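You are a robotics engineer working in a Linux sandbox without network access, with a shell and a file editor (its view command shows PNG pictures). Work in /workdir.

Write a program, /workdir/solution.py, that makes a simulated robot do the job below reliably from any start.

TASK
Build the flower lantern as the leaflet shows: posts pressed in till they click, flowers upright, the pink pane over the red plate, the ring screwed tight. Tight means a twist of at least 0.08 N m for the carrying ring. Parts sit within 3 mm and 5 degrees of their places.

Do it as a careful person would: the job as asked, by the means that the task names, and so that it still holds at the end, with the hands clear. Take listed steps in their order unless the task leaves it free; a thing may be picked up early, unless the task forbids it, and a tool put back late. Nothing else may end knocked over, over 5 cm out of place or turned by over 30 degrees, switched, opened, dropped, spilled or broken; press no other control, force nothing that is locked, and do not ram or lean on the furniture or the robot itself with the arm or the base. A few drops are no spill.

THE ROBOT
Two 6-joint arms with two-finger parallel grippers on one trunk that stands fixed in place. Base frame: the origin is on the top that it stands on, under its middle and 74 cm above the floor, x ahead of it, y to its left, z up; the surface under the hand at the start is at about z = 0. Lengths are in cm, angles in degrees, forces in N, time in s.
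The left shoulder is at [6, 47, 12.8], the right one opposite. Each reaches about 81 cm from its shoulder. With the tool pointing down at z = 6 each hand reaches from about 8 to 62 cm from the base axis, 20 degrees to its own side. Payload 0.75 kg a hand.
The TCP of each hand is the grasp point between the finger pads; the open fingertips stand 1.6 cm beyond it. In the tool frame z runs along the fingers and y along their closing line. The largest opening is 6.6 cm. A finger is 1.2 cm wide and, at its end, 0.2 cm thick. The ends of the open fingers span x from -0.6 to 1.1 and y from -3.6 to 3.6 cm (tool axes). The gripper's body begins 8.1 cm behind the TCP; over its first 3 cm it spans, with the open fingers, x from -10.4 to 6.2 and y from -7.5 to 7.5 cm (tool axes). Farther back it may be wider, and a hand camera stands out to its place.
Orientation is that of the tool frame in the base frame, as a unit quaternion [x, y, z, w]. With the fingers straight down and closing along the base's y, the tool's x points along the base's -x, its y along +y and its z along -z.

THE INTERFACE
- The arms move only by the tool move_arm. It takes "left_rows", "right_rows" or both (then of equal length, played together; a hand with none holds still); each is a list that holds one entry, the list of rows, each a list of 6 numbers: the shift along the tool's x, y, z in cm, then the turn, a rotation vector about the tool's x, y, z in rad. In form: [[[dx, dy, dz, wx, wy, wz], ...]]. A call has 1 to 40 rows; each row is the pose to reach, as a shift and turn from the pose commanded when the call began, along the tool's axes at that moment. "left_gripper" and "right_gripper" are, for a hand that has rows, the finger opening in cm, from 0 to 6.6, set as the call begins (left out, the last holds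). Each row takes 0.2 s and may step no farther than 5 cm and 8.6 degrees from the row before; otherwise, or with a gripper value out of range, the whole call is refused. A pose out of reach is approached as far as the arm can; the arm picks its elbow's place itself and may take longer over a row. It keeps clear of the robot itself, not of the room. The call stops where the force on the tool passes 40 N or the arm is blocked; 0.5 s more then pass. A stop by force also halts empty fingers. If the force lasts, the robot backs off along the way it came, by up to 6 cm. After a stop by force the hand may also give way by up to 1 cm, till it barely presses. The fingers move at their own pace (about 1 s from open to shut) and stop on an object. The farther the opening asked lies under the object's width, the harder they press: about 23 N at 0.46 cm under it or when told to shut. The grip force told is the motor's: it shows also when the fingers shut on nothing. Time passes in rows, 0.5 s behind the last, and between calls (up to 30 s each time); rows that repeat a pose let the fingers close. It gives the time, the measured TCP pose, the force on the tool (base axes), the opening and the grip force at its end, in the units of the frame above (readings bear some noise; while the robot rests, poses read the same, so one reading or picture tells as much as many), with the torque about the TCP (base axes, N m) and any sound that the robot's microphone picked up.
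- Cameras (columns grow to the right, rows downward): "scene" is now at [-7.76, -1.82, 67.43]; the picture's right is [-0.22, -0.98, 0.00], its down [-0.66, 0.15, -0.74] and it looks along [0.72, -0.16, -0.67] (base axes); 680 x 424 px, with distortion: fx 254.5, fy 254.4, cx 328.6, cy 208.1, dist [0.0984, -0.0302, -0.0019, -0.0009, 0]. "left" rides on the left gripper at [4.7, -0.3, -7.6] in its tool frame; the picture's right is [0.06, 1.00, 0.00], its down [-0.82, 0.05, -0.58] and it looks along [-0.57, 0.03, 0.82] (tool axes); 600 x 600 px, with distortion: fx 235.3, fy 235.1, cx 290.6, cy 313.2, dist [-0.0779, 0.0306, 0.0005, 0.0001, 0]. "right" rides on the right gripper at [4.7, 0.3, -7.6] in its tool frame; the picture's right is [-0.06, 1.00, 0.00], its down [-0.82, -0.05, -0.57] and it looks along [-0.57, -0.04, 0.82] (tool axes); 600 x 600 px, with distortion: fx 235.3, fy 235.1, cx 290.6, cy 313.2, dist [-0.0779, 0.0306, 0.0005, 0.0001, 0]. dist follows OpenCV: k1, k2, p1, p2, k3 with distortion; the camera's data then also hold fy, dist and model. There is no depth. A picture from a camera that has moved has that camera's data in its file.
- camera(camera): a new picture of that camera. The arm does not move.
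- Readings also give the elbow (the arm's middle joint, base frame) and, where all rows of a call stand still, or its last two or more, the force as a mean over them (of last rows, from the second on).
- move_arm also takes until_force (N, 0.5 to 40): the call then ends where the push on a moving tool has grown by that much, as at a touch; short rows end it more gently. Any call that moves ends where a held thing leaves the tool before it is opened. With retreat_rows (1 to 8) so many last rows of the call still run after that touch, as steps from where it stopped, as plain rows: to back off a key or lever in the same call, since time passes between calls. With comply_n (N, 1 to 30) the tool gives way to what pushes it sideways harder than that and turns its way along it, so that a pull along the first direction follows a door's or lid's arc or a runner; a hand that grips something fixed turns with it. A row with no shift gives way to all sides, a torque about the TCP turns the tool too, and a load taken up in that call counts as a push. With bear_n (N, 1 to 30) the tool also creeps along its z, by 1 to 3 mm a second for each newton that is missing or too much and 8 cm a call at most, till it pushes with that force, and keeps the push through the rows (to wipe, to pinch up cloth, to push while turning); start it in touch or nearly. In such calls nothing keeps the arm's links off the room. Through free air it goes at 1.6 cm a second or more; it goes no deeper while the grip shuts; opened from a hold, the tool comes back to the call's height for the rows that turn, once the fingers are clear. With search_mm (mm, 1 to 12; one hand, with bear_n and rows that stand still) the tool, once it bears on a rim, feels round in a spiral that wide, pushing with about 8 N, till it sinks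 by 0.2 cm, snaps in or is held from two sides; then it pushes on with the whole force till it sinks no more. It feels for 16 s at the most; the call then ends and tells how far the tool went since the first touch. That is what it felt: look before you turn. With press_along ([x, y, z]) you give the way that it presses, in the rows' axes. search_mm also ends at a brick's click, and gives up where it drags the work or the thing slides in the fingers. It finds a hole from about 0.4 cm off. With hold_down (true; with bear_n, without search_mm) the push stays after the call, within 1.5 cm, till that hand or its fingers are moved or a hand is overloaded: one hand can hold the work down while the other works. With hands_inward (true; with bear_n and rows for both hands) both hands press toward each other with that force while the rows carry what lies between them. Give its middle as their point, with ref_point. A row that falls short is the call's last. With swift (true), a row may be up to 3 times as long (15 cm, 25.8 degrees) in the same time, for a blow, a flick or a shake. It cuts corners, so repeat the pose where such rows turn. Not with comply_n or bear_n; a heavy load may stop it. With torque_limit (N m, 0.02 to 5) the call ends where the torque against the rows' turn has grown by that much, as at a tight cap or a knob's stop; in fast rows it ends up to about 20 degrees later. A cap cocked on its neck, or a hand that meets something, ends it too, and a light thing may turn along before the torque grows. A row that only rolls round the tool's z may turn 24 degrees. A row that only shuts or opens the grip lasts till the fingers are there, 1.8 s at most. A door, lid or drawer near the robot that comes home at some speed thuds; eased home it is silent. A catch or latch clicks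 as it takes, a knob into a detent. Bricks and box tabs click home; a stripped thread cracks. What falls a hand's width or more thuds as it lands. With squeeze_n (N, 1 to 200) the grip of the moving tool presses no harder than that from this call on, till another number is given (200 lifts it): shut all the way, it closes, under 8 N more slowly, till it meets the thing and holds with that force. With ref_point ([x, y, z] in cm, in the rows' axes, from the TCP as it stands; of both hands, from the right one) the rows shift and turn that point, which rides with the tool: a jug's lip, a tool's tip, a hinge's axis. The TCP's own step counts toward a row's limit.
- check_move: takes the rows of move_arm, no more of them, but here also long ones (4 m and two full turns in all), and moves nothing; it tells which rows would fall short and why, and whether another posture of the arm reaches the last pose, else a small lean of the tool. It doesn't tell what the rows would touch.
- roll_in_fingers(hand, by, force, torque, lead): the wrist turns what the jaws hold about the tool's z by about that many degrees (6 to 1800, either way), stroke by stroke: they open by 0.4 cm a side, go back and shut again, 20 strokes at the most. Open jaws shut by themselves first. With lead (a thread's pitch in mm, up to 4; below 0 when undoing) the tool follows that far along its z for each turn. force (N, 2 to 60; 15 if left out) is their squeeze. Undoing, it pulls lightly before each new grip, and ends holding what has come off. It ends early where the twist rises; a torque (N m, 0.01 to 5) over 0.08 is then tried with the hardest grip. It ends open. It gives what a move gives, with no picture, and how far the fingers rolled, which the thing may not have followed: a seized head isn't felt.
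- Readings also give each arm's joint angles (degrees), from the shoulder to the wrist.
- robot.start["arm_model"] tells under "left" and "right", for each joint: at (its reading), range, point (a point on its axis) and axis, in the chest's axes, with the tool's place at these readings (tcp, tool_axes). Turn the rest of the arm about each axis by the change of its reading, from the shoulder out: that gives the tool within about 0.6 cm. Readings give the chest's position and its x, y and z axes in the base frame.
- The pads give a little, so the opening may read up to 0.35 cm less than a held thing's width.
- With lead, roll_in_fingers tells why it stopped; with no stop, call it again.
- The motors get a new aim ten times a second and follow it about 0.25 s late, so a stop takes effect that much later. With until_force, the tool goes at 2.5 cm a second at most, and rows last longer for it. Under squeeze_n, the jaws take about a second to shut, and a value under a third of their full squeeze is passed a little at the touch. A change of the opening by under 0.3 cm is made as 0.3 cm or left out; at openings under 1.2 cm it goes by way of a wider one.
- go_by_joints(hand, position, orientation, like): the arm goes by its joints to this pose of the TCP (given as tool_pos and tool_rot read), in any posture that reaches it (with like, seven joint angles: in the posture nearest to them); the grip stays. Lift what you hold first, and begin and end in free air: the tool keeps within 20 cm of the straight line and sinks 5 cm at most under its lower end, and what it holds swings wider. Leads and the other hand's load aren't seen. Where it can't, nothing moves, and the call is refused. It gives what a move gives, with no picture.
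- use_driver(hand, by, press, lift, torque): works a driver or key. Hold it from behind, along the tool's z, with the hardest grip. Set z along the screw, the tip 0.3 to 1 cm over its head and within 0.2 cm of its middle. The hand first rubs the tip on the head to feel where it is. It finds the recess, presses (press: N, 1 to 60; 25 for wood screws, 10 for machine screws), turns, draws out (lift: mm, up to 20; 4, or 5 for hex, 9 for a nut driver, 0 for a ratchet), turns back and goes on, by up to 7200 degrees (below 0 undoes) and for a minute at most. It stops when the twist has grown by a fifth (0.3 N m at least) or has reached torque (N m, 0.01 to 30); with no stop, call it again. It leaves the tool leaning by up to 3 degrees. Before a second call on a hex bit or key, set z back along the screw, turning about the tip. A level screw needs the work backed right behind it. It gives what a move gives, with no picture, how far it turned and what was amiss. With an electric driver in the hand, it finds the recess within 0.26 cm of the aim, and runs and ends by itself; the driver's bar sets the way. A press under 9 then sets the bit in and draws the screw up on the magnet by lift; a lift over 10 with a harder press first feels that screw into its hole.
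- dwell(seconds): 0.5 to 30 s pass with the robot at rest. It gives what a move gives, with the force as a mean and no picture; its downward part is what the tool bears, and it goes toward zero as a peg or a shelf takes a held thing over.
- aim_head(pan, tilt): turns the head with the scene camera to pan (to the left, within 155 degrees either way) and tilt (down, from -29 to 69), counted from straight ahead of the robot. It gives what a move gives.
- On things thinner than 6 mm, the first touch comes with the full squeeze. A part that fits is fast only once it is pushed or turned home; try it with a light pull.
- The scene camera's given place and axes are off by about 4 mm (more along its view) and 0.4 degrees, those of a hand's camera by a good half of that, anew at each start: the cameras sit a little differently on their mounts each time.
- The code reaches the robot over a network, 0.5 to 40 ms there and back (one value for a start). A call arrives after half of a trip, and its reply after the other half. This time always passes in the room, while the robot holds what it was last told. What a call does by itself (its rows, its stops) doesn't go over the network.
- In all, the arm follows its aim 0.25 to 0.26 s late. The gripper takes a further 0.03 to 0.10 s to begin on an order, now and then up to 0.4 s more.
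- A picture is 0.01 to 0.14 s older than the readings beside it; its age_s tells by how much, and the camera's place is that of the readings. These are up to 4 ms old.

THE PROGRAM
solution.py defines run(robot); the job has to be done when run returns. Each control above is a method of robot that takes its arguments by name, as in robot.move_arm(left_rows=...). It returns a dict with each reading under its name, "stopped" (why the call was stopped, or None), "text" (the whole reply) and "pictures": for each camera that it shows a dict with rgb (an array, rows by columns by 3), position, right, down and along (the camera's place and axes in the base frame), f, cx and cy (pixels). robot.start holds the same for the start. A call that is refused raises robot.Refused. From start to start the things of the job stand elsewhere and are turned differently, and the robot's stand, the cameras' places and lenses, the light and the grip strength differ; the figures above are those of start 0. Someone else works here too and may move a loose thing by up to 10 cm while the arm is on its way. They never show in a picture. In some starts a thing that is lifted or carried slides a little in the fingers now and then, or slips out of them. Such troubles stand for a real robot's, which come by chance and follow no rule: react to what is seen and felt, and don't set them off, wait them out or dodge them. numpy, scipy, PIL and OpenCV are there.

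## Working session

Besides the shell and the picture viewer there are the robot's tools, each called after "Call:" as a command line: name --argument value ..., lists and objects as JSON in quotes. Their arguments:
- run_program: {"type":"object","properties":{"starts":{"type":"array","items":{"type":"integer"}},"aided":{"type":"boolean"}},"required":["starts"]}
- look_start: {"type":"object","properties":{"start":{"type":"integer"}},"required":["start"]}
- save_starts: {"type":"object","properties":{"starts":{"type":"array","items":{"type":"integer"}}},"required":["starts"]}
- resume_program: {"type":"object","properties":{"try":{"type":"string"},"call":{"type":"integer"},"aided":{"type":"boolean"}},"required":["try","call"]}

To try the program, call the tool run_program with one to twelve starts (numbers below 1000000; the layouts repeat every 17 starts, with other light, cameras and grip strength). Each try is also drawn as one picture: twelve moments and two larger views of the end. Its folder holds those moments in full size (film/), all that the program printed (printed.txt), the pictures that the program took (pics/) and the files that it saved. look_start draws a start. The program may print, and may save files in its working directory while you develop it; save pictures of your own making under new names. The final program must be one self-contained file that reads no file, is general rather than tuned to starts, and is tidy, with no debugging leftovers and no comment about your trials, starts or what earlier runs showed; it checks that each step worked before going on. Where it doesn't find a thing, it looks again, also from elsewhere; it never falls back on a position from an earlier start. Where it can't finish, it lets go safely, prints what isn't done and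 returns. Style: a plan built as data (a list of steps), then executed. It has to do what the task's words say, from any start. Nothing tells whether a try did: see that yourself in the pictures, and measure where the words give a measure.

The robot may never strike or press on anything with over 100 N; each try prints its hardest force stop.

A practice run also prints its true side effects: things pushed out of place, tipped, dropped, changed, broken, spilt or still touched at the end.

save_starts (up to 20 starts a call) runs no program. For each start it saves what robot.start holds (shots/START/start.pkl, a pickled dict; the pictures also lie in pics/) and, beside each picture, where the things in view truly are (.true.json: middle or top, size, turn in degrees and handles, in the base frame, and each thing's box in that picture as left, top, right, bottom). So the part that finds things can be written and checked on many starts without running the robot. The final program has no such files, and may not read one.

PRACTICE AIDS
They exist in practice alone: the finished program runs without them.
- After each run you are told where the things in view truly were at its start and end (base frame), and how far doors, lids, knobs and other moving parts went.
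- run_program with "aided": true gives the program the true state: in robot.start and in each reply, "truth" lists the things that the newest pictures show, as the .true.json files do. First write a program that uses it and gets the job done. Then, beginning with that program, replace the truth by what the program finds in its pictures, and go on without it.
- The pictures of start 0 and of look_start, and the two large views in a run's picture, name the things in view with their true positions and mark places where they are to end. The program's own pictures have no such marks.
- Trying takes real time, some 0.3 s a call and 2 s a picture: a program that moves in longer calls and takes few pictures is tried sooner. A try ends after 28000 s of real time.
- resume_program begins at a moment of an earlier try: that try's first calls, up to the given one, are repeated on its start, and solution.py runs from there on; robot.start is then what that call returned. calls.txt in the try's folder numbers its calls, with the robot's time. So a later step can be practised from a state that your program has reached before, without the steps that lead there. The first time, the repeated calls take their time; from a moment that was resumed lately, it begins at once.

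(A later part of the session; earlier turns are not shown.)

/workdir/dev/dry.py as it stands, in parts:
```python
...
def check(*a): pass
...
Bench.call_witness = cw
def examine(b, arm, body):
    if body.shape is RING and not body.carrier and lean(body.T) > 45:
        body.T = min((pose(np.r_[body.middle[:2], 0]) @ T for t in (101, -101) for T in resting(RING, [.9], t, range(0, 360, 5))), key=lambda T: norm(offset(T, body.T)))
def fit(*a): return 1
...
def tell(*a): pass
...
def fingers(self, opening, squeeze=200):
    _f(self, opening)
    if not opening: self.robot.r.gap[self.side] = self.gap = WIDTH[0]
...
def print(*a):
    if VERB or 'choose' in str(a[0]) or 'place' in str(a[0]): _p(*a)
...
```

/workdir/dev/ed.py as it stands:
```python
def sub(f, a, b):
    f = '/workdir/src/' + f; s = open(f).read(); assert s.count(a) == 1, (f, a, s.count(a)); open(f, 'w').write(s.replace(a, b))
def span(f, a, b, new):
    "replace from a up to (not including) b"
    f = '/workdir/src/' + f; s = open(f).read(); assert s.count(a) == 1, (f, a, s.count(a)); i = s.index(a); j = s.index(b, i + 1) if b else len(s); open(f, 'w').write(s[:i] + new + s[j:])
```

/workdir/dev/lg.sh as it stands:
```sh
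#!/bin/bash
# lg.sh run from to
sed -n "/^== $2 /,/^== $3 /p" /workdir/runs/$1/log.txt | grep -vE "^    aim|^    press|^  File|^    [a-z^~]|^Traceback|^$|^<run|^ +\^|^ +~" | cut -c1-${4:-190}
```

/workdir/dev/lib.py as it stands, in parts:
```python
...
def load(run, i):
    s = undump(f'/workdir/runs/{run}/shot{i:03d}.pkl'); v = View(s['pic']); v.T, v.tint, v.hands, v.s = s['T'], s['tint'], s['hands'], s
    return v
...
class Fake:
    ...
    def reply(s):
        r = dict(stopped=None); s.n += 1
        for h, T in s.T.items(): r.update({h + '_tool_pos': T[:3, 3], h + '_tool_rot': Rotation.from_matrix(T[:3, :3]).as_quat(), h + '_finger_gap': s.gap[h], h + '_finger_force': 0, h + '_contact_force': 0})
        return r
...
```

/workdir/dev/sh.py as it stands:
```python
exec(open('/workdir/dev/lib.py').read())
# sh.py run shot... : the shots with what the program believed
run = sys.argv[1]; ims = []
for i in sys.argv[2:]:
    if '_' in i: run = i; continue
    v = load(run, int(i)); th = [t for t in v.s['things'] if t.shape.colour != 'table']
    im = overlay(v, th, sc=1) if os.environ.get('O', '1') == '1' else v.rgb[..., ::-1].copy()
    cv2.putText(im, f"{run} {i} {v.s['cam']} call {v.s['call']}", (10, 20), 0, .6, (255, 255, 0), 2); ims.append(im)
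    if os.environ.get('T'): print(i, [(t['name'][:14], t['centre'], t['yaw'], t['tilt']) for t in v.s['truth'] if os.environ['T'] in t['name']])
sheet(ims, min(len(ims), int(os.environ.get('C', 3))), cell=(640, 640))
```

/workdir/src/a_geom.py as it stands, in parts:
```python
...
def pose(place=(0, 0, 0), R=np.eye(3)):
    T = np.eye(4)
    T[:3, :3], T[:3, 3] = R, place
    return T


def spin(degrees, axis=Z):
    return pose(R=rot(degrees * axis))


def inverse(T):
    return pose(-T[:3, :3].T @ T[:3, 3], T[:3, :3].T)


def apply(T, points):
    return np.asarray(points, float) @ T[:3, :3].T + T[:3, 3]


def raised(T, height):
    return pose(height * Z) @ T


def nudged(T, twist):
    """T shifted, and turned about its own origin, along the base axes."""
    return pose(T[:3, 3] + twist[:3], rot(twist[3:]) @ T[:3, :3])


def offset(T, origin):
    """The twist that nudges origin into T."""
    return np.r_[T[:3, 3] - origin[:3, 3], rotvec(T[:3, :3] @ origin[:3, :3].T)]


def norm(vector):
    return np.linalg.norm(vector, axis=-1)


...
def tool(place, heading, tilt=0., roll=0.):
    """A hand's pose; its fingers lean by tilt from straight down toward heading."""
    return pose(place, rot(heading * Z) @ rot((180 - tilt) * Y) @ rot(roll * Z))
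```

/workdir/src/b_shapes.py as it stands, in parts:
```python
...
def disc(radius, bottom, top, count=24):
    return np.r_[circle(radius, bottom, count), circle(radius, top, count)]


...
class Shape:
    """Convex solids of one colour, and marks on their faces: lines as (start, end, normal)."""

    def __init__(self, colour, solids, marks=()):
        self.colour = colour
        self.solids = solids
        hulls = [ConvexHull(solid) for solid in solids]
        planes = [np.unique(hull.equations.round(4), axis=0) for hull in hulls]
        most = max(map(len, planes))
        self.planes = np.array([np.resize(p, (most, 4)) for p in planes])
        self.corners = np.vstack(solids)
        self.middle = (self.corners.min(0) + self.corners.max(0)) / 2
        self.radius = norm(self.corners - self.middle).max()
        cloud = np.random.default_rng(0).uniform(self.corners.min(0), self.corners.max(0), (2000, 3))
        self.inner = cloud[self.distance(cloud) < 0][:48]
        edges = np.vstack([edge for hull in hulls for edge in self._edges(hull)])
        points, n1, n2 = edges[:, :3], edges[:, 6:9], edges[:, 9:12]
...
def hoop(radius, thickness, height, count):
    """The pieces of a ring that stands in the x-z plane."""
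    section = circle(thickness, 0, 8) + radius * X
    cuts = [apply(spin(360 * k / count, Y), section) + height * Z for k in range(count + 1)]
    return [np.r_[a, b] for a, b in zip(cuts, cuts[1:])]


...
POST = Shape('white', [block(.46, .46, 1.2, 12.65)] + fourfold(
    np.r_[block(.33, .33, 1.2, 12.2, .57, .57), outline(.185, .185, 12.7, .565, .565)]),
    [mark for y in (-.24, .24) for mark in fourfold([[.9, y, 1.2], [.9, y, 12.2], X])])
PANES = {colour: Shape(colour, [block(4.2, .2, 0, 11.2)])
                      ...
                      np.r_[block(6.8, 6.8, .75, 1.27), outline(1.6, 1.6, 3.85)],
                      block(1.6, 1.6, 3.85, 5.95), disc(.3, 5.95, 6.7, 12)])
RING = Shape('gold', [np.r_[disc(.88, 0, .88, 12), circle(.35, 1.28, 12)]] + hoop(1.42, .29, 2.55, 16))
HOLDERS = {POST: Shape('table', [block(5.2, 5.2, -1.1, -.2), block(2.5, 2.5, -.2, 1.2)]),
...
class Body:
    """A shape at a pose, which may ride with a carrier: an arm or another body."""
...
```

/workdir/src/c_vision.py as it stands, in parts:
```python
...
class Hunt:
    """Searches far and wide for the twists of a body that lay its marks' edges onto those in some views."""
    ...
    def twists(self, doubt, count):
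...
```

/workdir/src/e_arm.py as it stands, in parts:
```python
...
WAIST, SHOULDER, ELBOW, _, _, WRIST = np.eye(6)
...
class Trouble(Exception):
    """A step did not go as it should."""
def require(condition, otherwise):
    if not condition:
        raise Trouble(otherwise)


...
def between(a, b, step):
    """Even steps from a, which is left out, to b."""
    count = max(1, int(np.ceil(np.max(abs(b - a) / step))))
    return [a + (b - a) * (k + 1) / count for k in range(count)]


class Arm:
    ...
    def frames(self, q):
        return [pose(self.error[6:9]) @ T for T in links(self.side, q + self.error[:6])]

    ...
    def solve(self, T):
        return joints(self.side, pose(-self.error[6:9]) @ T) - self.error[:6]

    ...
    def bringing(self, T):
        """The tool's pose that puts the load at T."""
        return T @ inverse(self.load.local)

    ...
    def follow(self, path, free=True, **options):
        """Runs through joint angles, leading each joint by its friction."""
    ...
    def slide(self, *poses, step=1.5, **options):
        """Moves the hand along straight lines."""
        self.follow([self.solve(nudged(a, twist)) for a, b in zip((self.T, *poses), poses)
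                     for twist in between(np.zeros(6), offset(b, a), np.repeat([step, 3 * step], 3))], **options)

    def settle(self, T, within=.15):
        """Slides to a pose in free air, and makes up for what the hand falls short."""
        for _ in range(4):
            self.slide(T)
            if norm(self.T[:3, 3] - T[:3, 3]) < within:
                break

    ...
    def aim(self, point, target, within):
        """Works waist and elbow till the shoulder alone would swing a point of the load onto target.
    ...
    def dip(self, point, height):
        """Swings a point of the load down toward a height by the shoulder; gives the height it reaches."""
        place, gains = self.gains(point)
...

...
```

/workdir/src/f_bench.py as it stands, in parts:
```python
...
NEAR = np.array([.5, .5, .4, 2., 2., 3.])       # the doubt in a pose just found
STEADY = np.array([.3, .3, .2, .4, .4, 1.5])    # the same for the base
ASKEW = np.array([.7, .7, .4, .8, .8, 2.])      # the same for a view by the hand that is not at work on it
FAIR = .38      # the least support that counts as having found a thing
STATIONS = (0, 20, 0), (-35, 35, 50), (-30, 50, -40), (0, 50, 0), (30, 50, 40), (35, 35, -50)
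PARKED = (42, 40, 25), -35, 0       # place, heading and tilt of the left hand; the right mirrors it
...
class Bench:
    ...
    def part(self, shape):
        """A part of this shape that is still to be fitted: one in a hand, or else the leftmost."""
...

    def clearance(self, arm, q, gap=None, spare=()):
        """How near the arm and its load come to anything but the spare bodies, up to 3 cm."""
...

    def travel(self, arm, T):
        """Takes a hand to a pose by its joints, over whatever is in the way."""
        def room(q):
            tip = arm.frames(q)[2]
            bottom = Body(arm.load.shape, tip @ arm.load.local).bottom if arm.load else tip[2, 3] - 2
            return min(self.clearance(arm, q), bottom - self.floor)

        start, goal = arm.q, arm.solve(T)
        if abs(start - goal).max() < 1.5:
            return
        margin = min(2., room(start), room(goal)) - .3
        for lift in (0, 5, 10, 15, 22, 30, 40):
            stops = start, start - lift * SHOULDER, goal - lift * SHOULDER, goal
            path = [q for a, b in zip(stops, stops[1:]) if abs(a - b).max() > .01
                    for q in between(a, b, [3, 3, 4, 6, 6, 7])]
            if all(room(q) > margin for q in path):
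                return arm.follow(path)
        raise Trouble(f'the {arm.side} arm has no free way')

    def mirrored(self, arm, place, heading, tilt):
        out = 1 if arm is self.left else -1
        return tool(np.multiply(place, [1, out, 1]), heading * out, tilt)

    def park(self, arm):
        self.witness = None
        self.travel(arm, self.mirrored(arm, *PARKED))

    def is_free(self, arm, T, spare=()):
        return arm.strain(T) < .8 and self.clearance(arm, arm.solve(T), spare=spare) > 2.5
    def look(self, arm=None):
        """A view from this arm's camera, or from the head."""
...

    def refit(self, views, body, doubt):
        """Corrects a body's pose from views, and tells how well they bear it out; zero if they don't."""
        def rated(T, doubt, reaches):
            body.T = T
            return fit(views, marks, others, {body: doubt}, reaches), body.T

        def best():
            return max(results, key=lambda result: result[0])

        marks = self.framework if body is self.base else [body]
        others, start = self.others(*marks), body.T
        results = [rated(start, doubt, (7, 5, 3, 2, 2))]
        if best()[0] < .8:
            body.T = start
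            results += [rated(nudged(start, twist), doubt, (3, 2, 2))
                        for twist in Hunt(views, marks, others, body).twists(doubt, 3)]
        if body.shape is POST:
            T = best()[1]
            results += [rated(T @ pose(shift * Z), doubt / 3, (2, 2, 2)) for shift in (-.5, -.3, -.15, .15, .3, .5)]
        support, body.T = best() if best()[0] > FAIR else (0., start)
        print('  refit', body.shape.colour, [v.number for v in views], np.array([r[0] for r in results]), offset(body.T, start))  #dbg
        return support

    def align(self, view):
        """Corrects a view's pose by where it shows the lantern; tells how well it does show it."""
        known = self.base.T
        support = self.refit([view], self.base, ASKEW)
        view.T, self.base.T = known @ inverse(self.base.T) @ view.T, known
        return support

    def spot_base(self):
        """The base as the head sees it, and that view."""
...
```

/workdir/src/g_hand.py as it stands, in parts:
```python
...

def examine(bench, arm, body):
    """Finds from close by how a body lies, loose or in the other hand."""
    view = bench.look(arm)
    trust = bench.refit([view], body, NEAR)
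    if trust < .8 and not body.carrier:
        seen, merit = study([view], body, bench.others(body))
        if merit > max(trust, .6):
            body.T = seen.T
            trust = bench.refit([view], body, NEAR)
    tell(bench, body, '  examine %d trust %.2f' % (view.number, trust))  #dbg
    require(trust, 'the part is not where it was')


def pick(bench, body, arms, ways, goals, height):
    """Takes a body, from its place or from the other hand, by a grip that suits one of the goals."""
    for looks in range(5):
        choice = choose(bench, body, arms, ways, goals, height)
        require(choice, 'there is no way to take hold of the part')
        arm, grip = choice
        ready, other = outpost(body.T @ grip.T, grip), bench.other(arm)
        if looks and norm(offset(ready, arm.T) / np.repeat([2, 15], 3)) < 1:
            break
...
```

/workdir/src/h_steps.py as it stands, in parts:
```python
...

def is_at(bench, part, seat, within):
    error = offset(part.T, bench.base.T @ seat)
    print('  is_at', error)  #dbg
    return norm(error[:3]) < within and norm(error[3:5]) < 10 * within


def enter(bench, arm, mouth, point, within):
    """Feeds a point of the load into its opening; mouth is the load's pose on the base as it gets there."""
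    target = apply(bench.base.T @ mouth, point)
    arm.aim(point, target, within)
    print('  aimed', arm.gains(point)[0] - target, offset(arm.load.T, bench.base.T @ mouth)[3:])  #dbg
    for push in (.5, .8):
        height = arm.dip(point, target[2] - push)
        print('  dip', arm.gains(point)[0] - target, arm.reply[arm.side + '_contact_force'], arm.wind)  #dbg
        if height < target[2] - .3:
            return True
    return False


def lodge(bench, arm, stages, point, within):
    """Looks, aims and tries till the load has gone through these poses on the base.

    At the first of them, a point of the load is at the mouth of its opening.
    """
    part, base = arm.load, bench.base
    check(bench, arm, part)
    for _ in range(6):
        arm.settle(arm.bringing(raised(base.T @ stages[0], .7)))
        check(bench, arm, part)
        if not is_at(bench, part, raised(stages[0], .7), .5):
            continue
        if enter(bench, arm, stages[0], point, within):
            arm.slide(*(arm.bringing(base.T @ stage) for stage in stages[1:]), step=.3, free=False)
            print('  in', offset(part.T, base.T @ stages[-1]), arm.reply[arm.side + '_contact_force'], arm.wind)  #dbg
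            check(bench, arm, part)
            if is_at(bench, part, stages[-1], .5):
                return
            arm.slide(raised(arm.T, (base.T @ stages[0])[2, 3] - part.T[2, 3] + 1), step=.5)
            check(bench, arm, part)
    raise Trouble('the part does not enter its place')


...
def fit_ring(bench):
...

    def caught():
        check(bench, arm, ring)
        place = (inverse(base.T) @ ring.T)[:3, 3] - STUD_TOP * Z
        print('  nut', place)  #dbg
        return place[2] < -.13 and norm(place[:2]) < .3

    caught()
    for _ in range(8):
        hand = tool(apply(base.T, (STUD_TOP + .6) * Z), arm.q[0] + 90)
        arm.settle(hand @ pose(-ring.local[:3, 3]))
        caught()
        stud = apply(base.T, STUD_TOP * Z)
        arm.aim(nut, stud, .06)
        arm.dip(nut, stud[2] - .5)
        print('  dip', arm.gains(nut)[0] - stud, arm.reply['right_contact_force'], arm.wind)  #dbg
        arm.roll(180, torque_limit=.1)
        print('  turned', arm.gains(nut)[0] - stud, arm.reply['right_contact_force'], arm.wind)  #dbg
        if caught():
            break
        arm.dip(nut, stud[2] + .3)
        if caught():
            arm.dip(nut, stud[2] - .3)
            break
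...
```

View /workdir/v/a.png

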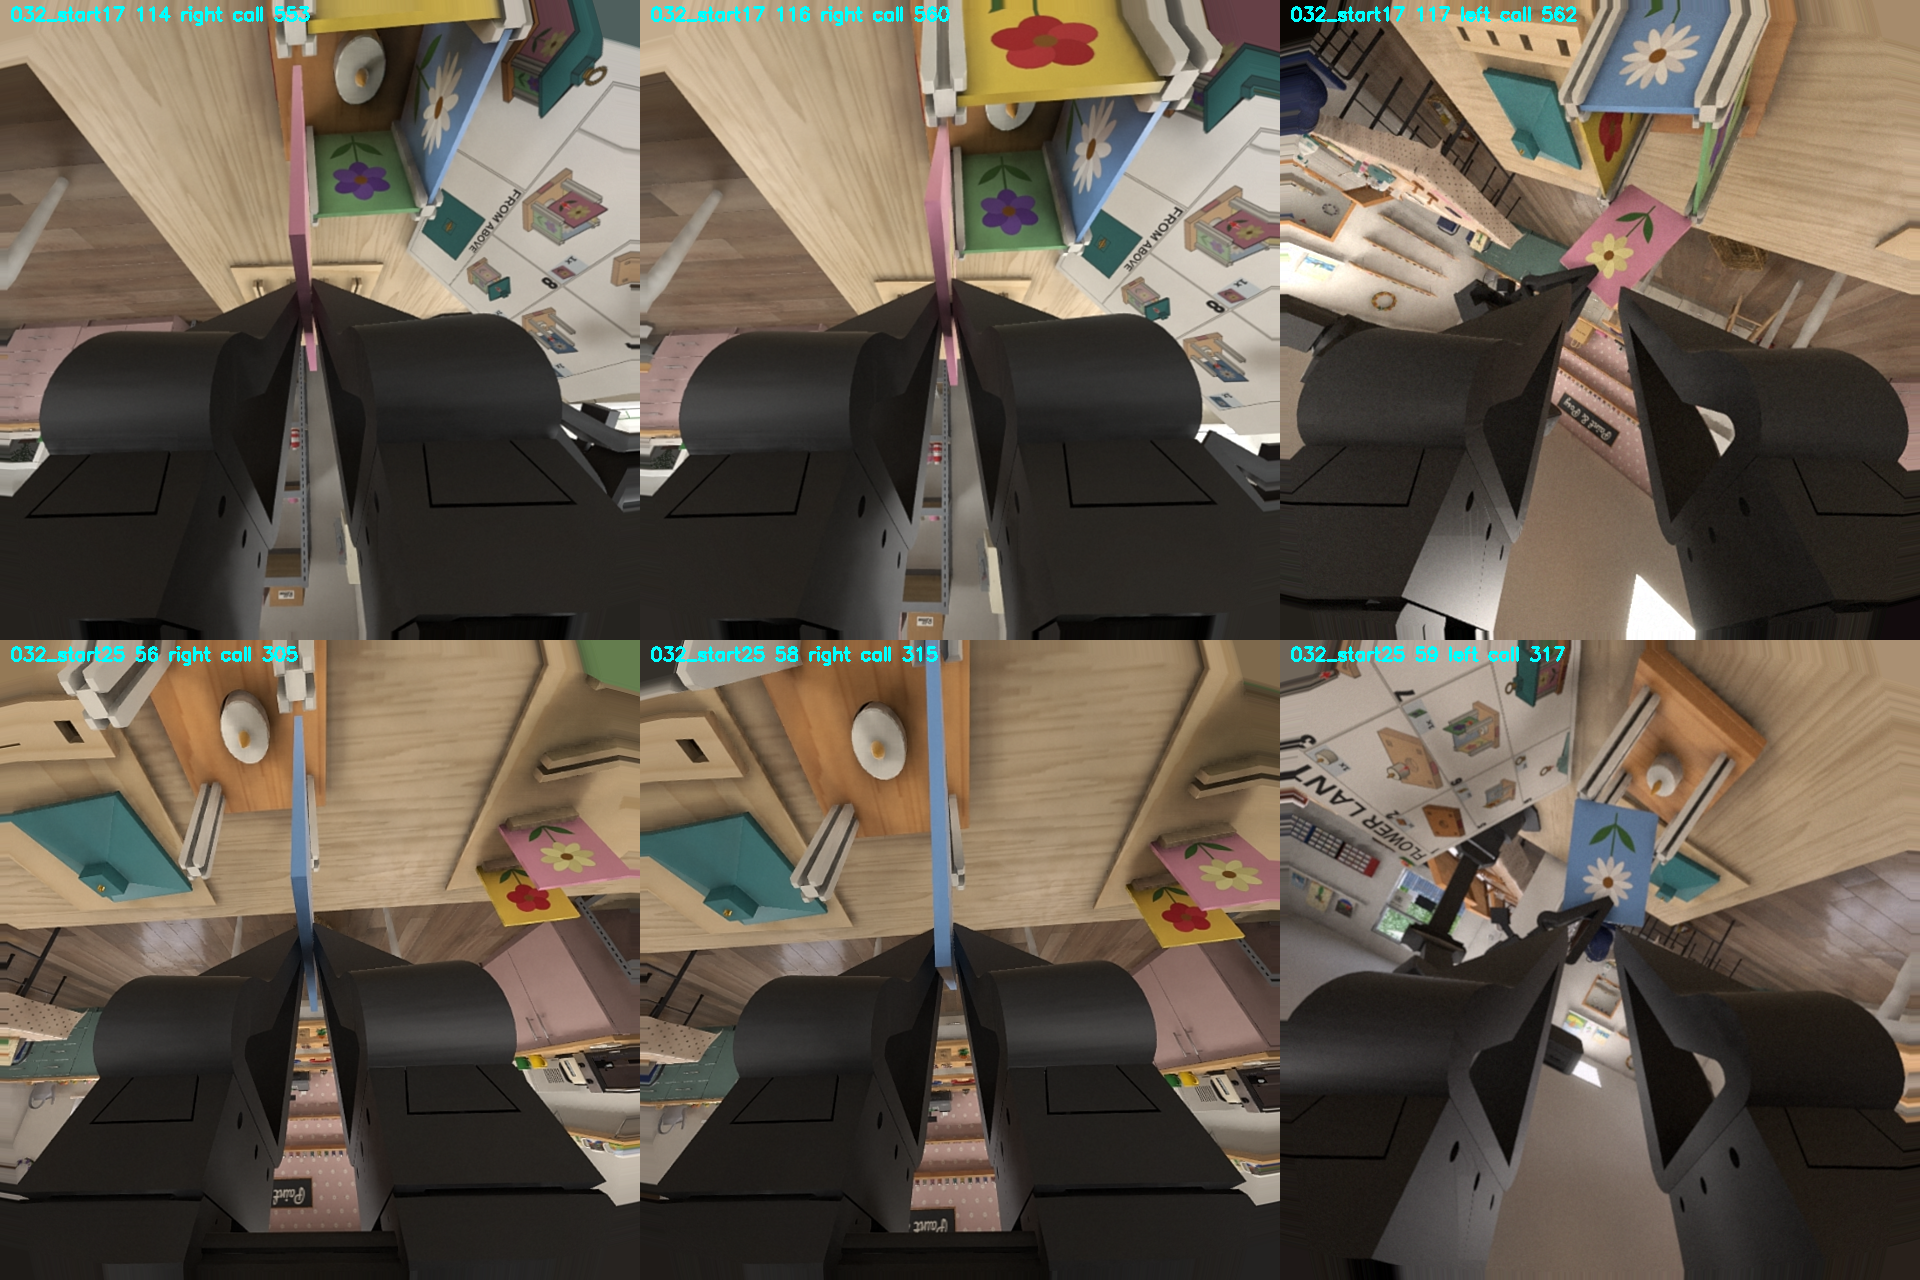

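```bash
cd /workdir; bash dev/lg.sh 032_start22 yellow above_green 200 | head -20; bash dev/lg.sh 032_start27 base light 170 | head -24; python dev/sh.py 032_start22 83 84 85 032_start27 22 23 24
```

```text
== yellow call 402 clock 687 real 1565 cpu 200
  choose left cost 0.62 tilt 71 heading -91
  refit green [83] [1.] [ 0.46 -0.76  0.08  1.19 -2.01  1.22]
  examine 83 trust 1.00 green [38.2  18.85  1.17] yaw 91.3 lean 2.4 | true c [37.9, 19.8, 6.5] yaw 92.0 tilt 2 foot [0.9, 12.1] dxy [ 0.07 -0.97]
  choose left cost 0.25 tilt 70 heading -95
  at grasp [ 0.11 -0.06 -0.06  0.13 -0.28 -0.25]
  gap 0.25 25.3 [ 0.17 -0.01 -0.13  0.29  0.5   0.29]
  choose right cost 2.01 tilt 25 heading 90
  refit green [84] [0.59 0.66 0.81 0.97] [ 0.26  3.06 -2.22 12.16  0.55 -0.31]
  examine 84 trust 0.97 green [38.56  2.74  7.43] yaw 89.9 lean 12.5 | true c [38.5, 1.7, 13.0] yaw 91.0 tilt 12 foot [6.6, 19.3] dxy [ 0.15 -0.16]
  choose right cost 2.37 tilt 37 heading 89
  refit green [85] [0.97] [ 0.03  0.1  -0.05  0.04  0.19  0.09]
  examine 85 trust 0.97 green [38.64  2.82  7.38] yaw 89.9 lean 12.5 | true c [38.5, 1.6, 13.0] yaw 91.0 tilt 12 foot [6.6, 19.3] dxy [0.24 0.01]
  choose right cost 2.25 tilt 37 heading 89
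  at grasp [-0.02 -0.02 -0.06  0.    0.3  -0.21]
  gap 0.25 25.8 [-0.11  0.03 -0.04 -0.08  0.17 -0.08]
== above_green call 432 clock 749 real 1673 cpu 206
== base call 84 clock 171 real 547 cpu 79
  choose left cost 1.91 tilt 8 heading -6
  refit white [23] [0.9] [0.18 0.18 0.23 0.4  0.66 0.94]
  examine 23 trust 0.90 white [33.08 24.67  0.84] yaw -101.1 lean 25.4 | true c [31.8, 25.0, 3.0] yaw 71.0 tilt 28 foot [-0.4, 6.5] dxy [ 0.22 -0.17]
  choose left cost 1.42 tilt 2 heading -13
  at grasp [-0.05  0.02  0.06 -0.03  0.05  0.3 ]
  gap 3.64 30.0 [-0.01 -0.01  0.19 -0.17 -0.16  0.29]
  choose left cost 2.34 tilt 45 heading 0
  refit white [24] [0.89] [ 0.02 -0.24 -0.13 -2.04  0.46 -1.74]
  examine 24 trust 0.89 white [50.11  5.77  0.16] yaw 88.7 lean 2.0 | true c [50.0, 6.2, 2.5] yaw -102.0 tilt 0 foot [0.0, 5.0] dxy [ 0.13 -0.34]
  choose right cost 2.79 tilt 53 heading 88
  refit white [25] [0.81 0.94] [-0.1   0.31  0.01  1.53 -0.58  2.44]
  examine 25 trust 0.94 white [50.02  6.08  0.17] yaw 91.1 lean 0.4 | true c [50.0, 6.2, 2.5] yaw -102.0 tilt 0 foot [0.0, 5.0] dxy [ 0.01 -0.1 ]
  choose left cost 2.38 tilt 45 heading 2
  refit white [26] [0.91] [ 0.03 -0.28 -0.02 -1.17  0.97 -1.25]
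  examine 26 trust 0.91 white [50.05  5.8   0.14] yaw 89.9 lean 1.8 | true c [50.0, 6.2, 2.5] yaw -102.0 tilt 0 foot [0.0, 5.0] dxy [ 0.08 -0.33]
  choose left cost 2.32 tilt 44 heading 1
  at grasp [-0.08 -0.11 -0.04 -0.08 -0.05 -0.16]
  gap 3.61 30.9 [-0.06 -0.17 -0.04 -0.12 -0.15 -0.05]
  refit wood [27] [0.97] [-0.13  0.27 -0.1   0.7   0.57  0.09]
  refit white [27] [0.85 0.85 0.6  0.35] [-0.23  0.09  0.24 -0.72 -0.03  0.41]
  rel white [-0.2  -0.34  7.13] lean 1.7 err [0.1  0.06 0.13] tilt 2 foot [5.6, 10.8] base [39.5, -11.3, 1.2] -91.0
  refit wood [28] [0.99] [ 0.07 -0.01  0.01  0.09 -0.08 -0.07]
  refit white [28] [0.94] [-0.    0.01 -0.01  0.2   0.16  0.21]
```

View /workdir/v/a.png

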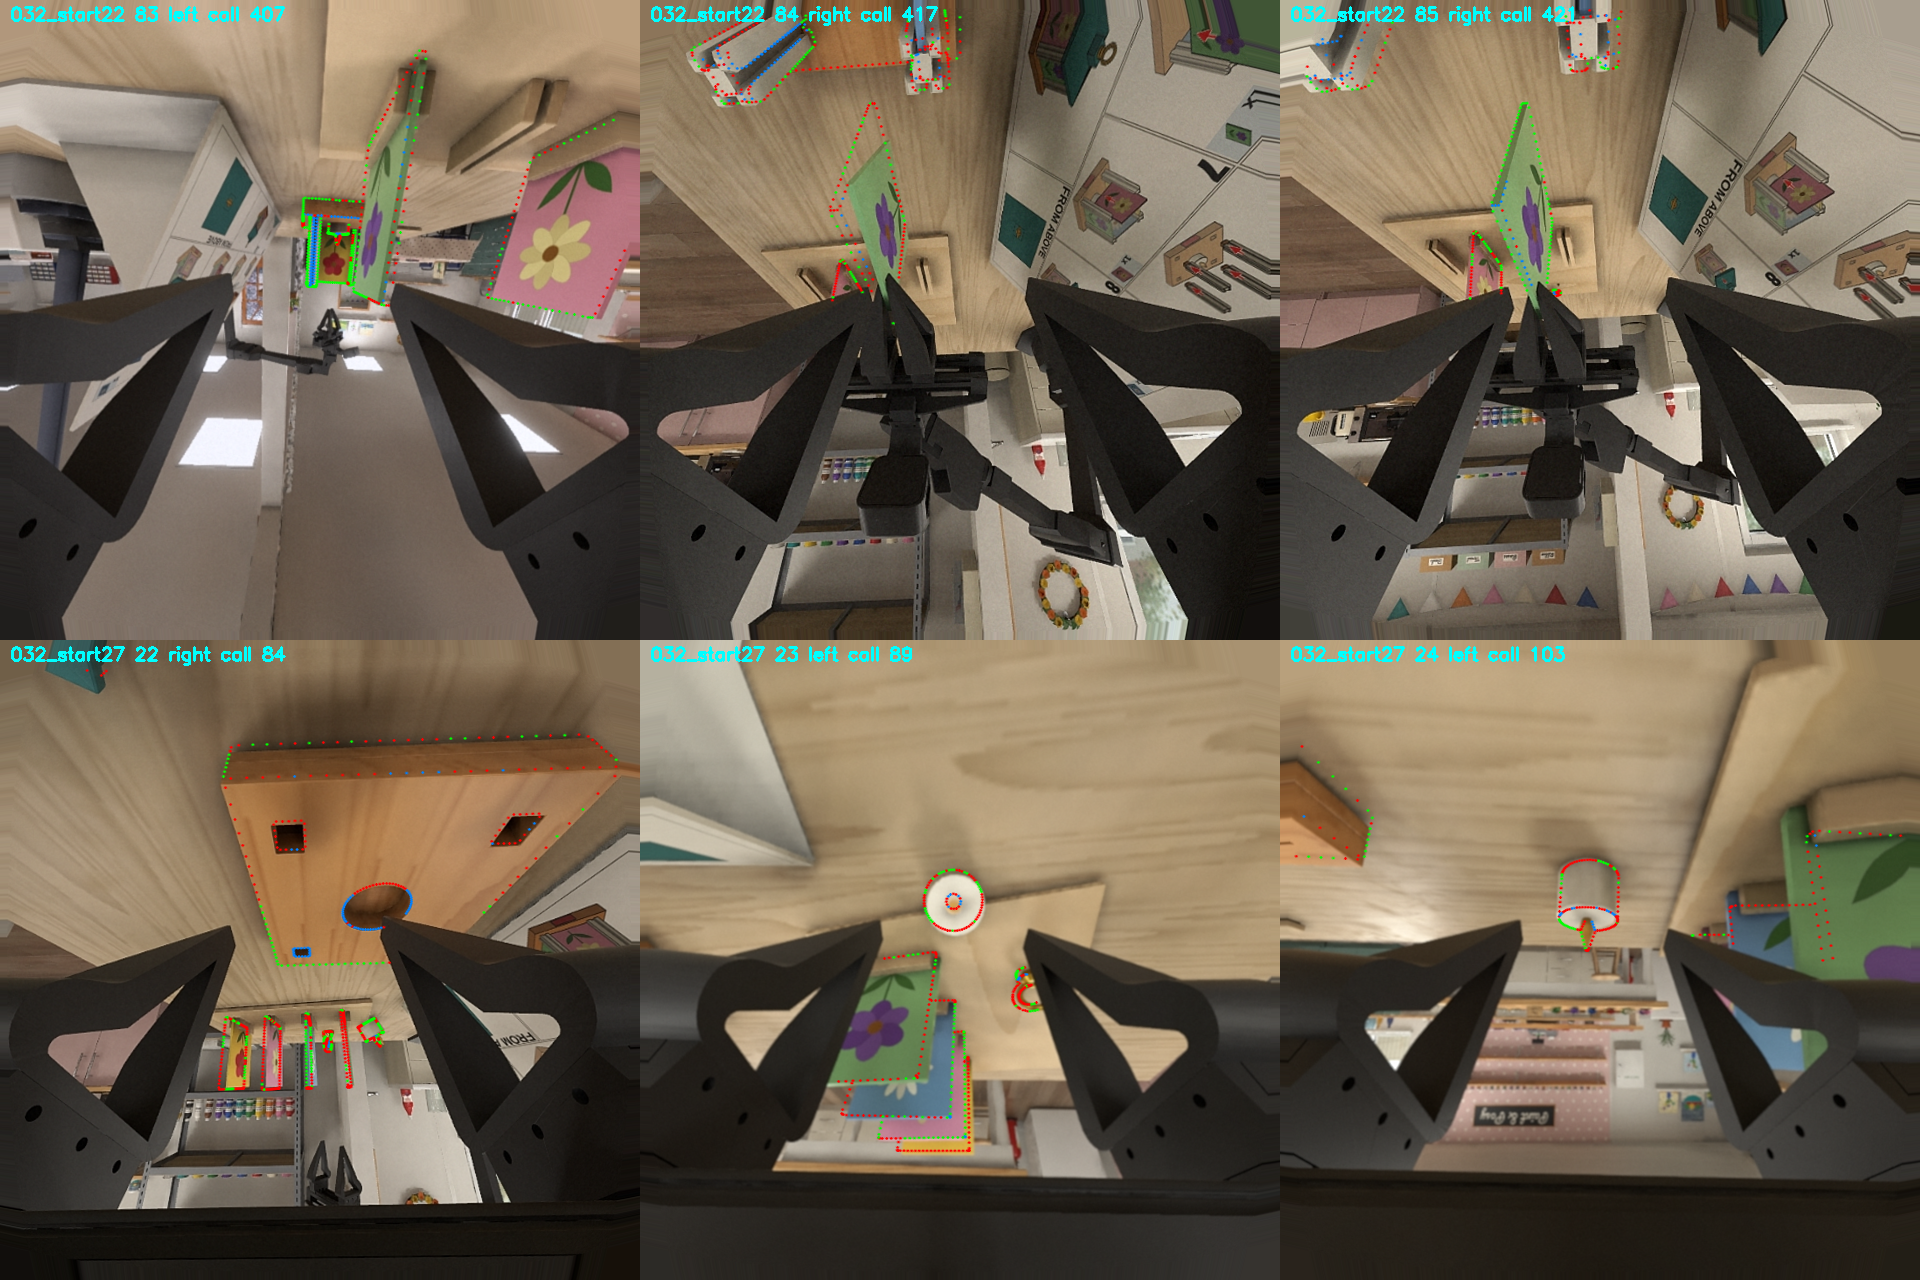

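```bash
cd /workdir; cat > /tmp/e.py <<'E'
exec(open('/workdir/dev/ed.py').read())
span('f_bench.py', "    def travel(self", "    def mirrored(", '''    def travel(self, arm, T):
        """Takes a hand to a pose by its joints, over whatever is in the way.

        Where the way begins or ends cramped, it should get roomier with the distance from there.
        """
        def room(q):
            tip = arm.frames(q)[2]
            bottom = Body(arm.load.shape, tip @ arm.load.local).bottom if arm.load else tip[2, 3] - 2
            return tip[:3, 3], min(self.clearance(arm, q), bottom - self.floor)

        def is_roomy(q, growth):
            place, gap = room(q)
            return gap + .3 > min(2., *(least + growth * norm(place - end) for end, least in ends))

        start, goal = arm.q, arm.solve(T)
        if abs(start - goal).max() < 1.5:
            return
        ends = room(start), room(goal)
        for growth, lift in itertools.product((.25, .1, 0), (0, 5, 10, 15, 22, 30, 40)):
            stops = start, start - lift * SHOULDER, goal - lift * SHOULDER, goal
            path = [q for a, b in zip(stops, stops[1:]) if abs(a - b).max() > .01
                    for q in between(a, b, [3, 3, 4, 6, 6, 7])]
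            if all(is_roomy(q, growth) for q in path):
                if growth < .25: print('  travel growth', growth, lift, ends)  #dbg
                return arm.follow(path)
        raise Trouble(f'the {arm.side} arm has no free way')

''')
span('f_bench.py', "    def refit(self", "    def align(", '''    def refit(self, views, body, doubt):
        """Corrects a body's pose from views, and tells how well they bear it out; zero if they don't."""
        def rated(T, doubt, reaches):
            body.T = T
            support = fit(views, marks, others, {body: doubt}, reaches)
            return support - .04 * norm(body.middle - middle), body.T

        def hunted(T):
            body.T = T
            return [rated(nudged(T, twist), doubt, (3, 2, 2))
                    for twist in Hunt(views, marks, others, body).twists(doubt, 3)]

        def best():
            return max(results, key=lambda result: result[0])

        marks = self.framework if body is self.base else [body]
        others, start, middle = self.others(*marks), body.T, body.middle
        results = [rated(start, doubt, (7, 5, 3, 2, 2))]
        if best()[0] < .78:
            results += hunted(start)
        for slip in (-7, 7, -14, 14, -21, 21, -28, 28):
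            if body.carrier in self.arms and best()[0] < body.shape.fair + .13:
                results += hunted(body.carrier.T @ spin(slip, Y) @ inverse(body.carrier.T) @ start)
        if body.shape is POST:
            T = best()[1]
            results += [rated(T @ pose(shift * Z), doubt / 3, (2, 2, 2)) for shift in (-.5, -.3, -.15, .15, .3, .5)]
        support, body.T = best() if best()[0] > body.shape.fair else (0., start)
        print('  refit', body.shape.colour, [v.number for v in views], np.array([r[0] for r in results[:4]]), '%.2f' % support, offset(body.T, start))  #dbg
        return support

''')
sub('f_bench.py', "FAIR = .38      # the least support that counts as having found a thing\n", "")
sub('b_shapes.py', '''    """Convex solids of one colour, and marks on their faces: lines as (start, end, normal)."""

    def __init__(self, colour, solids, marks=()):
        self.colour = colour
''', '''    """Convex solids of one colour, and marks on their faces: lines as (start, end, normal).

    fair is the least support in a picture that counts as showing the shape.
    """

    def __init__(self, colour, solids, marks=(), fair=.42):
        self.colour, self.fair = colour, fair
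''')
sub('b_shapes.py', "[.9, y, 12.2], X])])", "[.9, y, 12.2], X])], .52)")
sub('b_shapes.py', "disc(.3, 5.95, 6.7, 12)])", "disc(.3, 5.95, 6.7, 12)], fair=.36)")
sub('b_shapes.py', "hoop(1.42, .29, 2.55, 16))", "hoop(1.42, .29, 2.55, 16), fair=.32)")
span('g_hand.py', "def examine(", "def pick(", '''def examine(bench, arm, body, earlier=None):
    """Finds from close by how a body lies, loose or in the other hand; an earlier view helps with the depth."""
    view = bench.look(arm)
    trust = bench.refit([view], body, NEAR)
    tell(bench, body, '  examine %d trust %.2f' % (view.number, trust))  #dbg
    require(trust, 'the part is not where it was')
    if earlier:
        trust = fit([view, earlier], [body], bench.things, {body: NEAR, earlier: STEADY / 4}, (13, 9, 5, 3, 2, 2))
        tell(bench, body, '  both %.2f' % trust)  #dbg
    return view


''')
sub('g_hand.py', """        examine(bench, arm, body)
    arm.fingers(grip.opening)
    arm.slide(body.T @ grip.T @ pose(-3.5 * Z), body.T @ grip.T)
""", """        view = examine(bench, arm, body)
    arm.fingers(grip.opening)
    arm.slide(body.T @ grip.T @ pose(-3.8 * Z))
    examine(bench, arm, body, view)
    arm.slide(body.T @ grip.T @ pose(-3 * Z), body.T @ grip.T)
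""")
E
python /tmp/e.py; cat dev/dry.py | head -60
```

```text
exec(open('/workdir/dev/world.py').read())
# dry run of the motions with perfect sight
import types
class NS(types.SimpleNamespace): __hash__ = object.__hash__
def fake_look(self, arm=None): return NS(number=0, at=lambda *a: np.zeros(3), share=lambda c: 0, project=lambda p: p)
Bench.look = fake_look
Bench.refit = Bench.align = lambda *a: 1
def check(*a): pass
def rel(*a): pass
_cw = Bench.call_witness
def cw(b, arm):
    _cw(b, arm); w = b.witness; _p('  witness', w.camera(w.q)[:3, 3] - arm.T[:3, 3] * [1, 1, 0], 'tilt %.0f' % (180 - lean(w.T)), 'faceon %.2f' % abs(unit(w.camera(w.q)[:3, 3] - arm.load.middle) @ arm.T[:3, 1]), w.q, 'gap %.1f' % min(x.gap(y, 20) for x in w.bodies(w.q, 6.6) for y in arm.bodies(arm.q, 1)))
Bench.call_witness = cw
def examine(b, arm, body):
    if body.shape is RING and not body.carrier and lean(body.T) > 45:
        body.T = min((pose(np.r_[body.middle[:2], 0]) @ T for t in (101, -101) for T in resting(RING, [.9], t, range(0, 360, 5))), key=lambda T: norm(offset(T, body.T)))
def fit(*a): return 1
def checkpoint(*a): pass
def tell(*a): pass
_f = Arm.fingers
def fingers(self, opening, squeeze=200):
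    _f(self, opening)
    if not opening: self.robot.r.gap[self.side] = self.gap = WIDTH[0]
Arm.fingers = fingers
WIDTH = [0]; _c = choose
def choose(*a):
    r = _c(*a)
    if r: WIDTH[0] = r[1].width
    if DETAIL and a[1].shape in DETAIL and a[2] == [a[0].right]:
        b, body = a[:2]
        for g in ([r[1]] if r else a[3]):
            T = body.T @ g.T; q = b.right.solve(T)
            _p('   strain', b.right.strain(T), b.right.strain(T @ pose(-STANDOFF * Z)), q, 'left', b.left.q)
            _p('   ', np.array([[x.gap(y) for y in b.left.bodies(b.left.q, b.left.gap)[:3]] for x in b.right.bodies(q, g.opening)[:3]]).ravel())
            _p('   ', [round(float(min(x.gap(y) for y in b.others(body))), 2) for x in b.right.bodies(q, g.opening)], [round(float(x.gap(LEAFLET)), 2) for x in b.right.bodies(q, g.opening)], [easiest(b, b.right, body, g.T, [goal], a[5])[0] for goal in a[4][:2]])
            for goal in a[4][:0]:
                q = b.right.solve(goal @ g.T); _p('   goal', b.right.strain(goal @ g.T), [round(float(min(x.gap(y) for y in b.others(body, b.base))), 2) for x in b.right.bodies(q, 3)])
    return r
exec(open('/workdir/dev/x2.py').read())
_p = print
def print(*a):
    if VERB or 'choose' in str(a[0]) or 'place' in str(a[0]): _p(*a)
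WORKPLACE[0] = float(os.environ.get("WX", WORKPLACE[0]))
VERB = 0; DETAIL = [RING, PANES['blue'], PANES['yellow']] if os.environ.get('D') else []
for k in map(int, sys.argv[1:]):
    b = world(k); b.plate = 0; _p('start', k)
    for name, f, *args in [s for s in STEPS[2:] if not os.environ.get("S") or s[0] in os.environ["S"].split()]:
        t0, n0, r0 = time.time(), b.robot.n, b.robot.r.rows; b.right.clicked = True
        try: f(b, *args)
        except Trouble as e: _p('  TROUBLE', e, traceback.extract_tb(sys.exc_info()[2])[1:4])
        _p(name, 'calls', b.robot.n - n0, 'rows', b.robot.r.rows - r0, 'cpu %.1f' % (time.time() - t0))
```

```bash
cd /workdir; cat > /tmp/e.py <<'E'
exec(open('/workdir/dev/ed.py').read())
sub('g_hand.py', "(13, 9, 5, 3, 2, 2)", "(9, 6, 4, 3, 2, 2)")
span('h_steps.py', "def is_at(", "def enter(", '''def has_reached(bench, arm, stage, point):
    """Looks whether the load is turned as at a pose on the base, with a point of it in place or lower."""
    check(bench, arm, arm.load)
    error = offset(arm.load.T @ pose(point), bench.base.T @ stage @ pose(point))
    print('  is_at', error)  #dbg
    return norm(error[:2]) < .42 and error[2] < .45 and norm(error[3:5]) < 5


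''')
span('h_steps.py', "    part, base = arm.load, bench.base\n    check(bench, arm, part)\n    for _ in range(6)", "    raise Trouble('the part does not enter", '''    part, base, mouth = arm.load, bench.base, stages[0]
    check(bench, arm, part)
    for _ in range(8):
        arm.settle(arm.bringing(raised(base.T @ mouth, .7)))
        if has_reached(bench, arm, raised(mouth, .7), point) and enter(bench, arm, mouth, point, within):
            if has_reached(bench, arm, raised(mouth, -.65), point):
                arm.slide(*(arm.bringing(base.T @ stage) for stage in stages[1:]), step=.3, free=False)
                print('  in', offset(part.T, base.T @ stages[-1]), arm.reply[arm.side + '_contact_force'], arm.wind)  #dbg
                if has_reached(bench, arm, stages[-1], point):
                    return
            arm.slide(raised(arm.T, apply(base.T @ mouth, point)[2] - part.bottom + 1), step=.5)
            check(bench, arm, part)
''')
sub('h_steps.py', """        arm.aim(nut, stud, .06)
        arm.dip(nut, stud[2] - .5)
""", """        for depth in (-.2, .35):
            arm.aim(nut, stud, .06)
            arm.dip(nut, stud[2] - depth)
""")
sub('h_steps.py', "    for _ in range(8):\n        hand = tool(", "    for _ in range(10):\n        hand = tool(")
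E
python /tmp/e.py; ls /tmp/*.py | head -50; cat dev/world.py | head -30; python dev/dry.py 10 2>&1 | tail -50
```

```text
/tmp/a.py
/tmp/a1.py
/tmp/a2.py
/tmp/a3.py
/tmp/a4.py
/tmp/b1.py
/tmp/b2.py
/tmp/e.py
/tmp/hunt.py
/tmp/p.py
/tmp/rb.py
/tmp/t.py
exec(open('/workdir/dev/lib.py').read())
def world(k):
    r = Proxy(Fake(k)); b = Bench(r)
    tr = truths(k)
    if k == 0: tr.append(dict(name='votive', centre=[63.4, 25.9, 2.5], yaw=0, tilt=0, foot_top_z=[0, 5]))
    bodies = [(truebody(t), t) for t in tr if truebody(t)]
    b.base = [x for x, t in bodies if x.shape is BASE][0]; b.parts = [x for x, t in bodies if x.shape is not BASE]
    board = [t for t in tr if 'pane rack' in t['name']]
    for x, t in bodies:
        if t['tilt'] > 10 and x.shape is LIGHT:
            d = np.sign(t['centre'][0] - board[0]['centre'][0]) * rot((board[0]['yaw'] - 90) * Z)[:, 0]
            x.T = pose(t['centre'], rot(t['tilt'] * np.cross(Z, d))) @ pose(-2.5 * Z)
        if t['tilt'] > 10 and x.shape is RING: x.T = pose(np.r_[t['centre'][:2], 0]) @ resting(RING, [.9], 101, [t['yaw']])[0]
    b.holders = [Body(HOLDERS[p.shape], p.T) for p in b.parts if p.shape in HOLDERS]; b.floor = 3
    for a in b.arms: b.park(a)
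    return b
if len(sys.argv) > 1 and sys.argv[1] == "all":
  for k in range(17):
    b = world(k); t0 = time.time(); print('start', k, b.base.T[:2, 3], b.loose(LIGHT)[0].middle)
    try:
        arm, g, goal = choose(b, b.base, b.arms, [(pose(WORKPLACE) @ spin(t), 1) for t in QUARTERS]); print('     turn %.0f' % offset(goal, b.base.T)[5])
        b.base.T = pose(WORKPLACE)
        choose(b, b.loose(LIGHT)[0], b.arms, [(b.base.T @ pose(Z) @ spin(turn), 5) for turn in range(0, 360, 15)])
    except Trouble as e: print('  ', e)
start 10
  choose right cost 0.86 tilt 30 heading 65
  choose right cost 0.36 tilt 30 heading 65
Traceback (most recent call last):
  File "/workdir/dev/dry.py", line 49, in <module>
    try: f(b, *args)
         ~^^^^^^^^^^
  File "/workdir/src/h_steps.py", line 26, in bring_base
    arm, goal = take(bench, base, arms, BASE_GRIPS, [place @ spin(turn) for turn in QUARTERS], 1)
                ~~~~^^^^^^^^^^^^^^^^^^^^^^^^^^^^^^^^^^^^^^^^^^^^^^^^^^^^^^^^^^^^^^^^^^^^^^^^^^^^^
  File "/workdir/src/g_hand.py", line 138, in take
    pick(bench, body, arms, ways, goals, height)
    ~~~~^^^^^^^^^^^^^^^^^^^^^^^^^^^^^^^^^^^^^^^^
  File "/workdir/src/g_hand.py", line 117, in pick
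    examine(bench, arm, body, view)
    ~~~~~~~^^^^^^^^^^^^^^^^^^^^^^^^
TypeError: examine() takes 3 positional arguments but 4 were given
```

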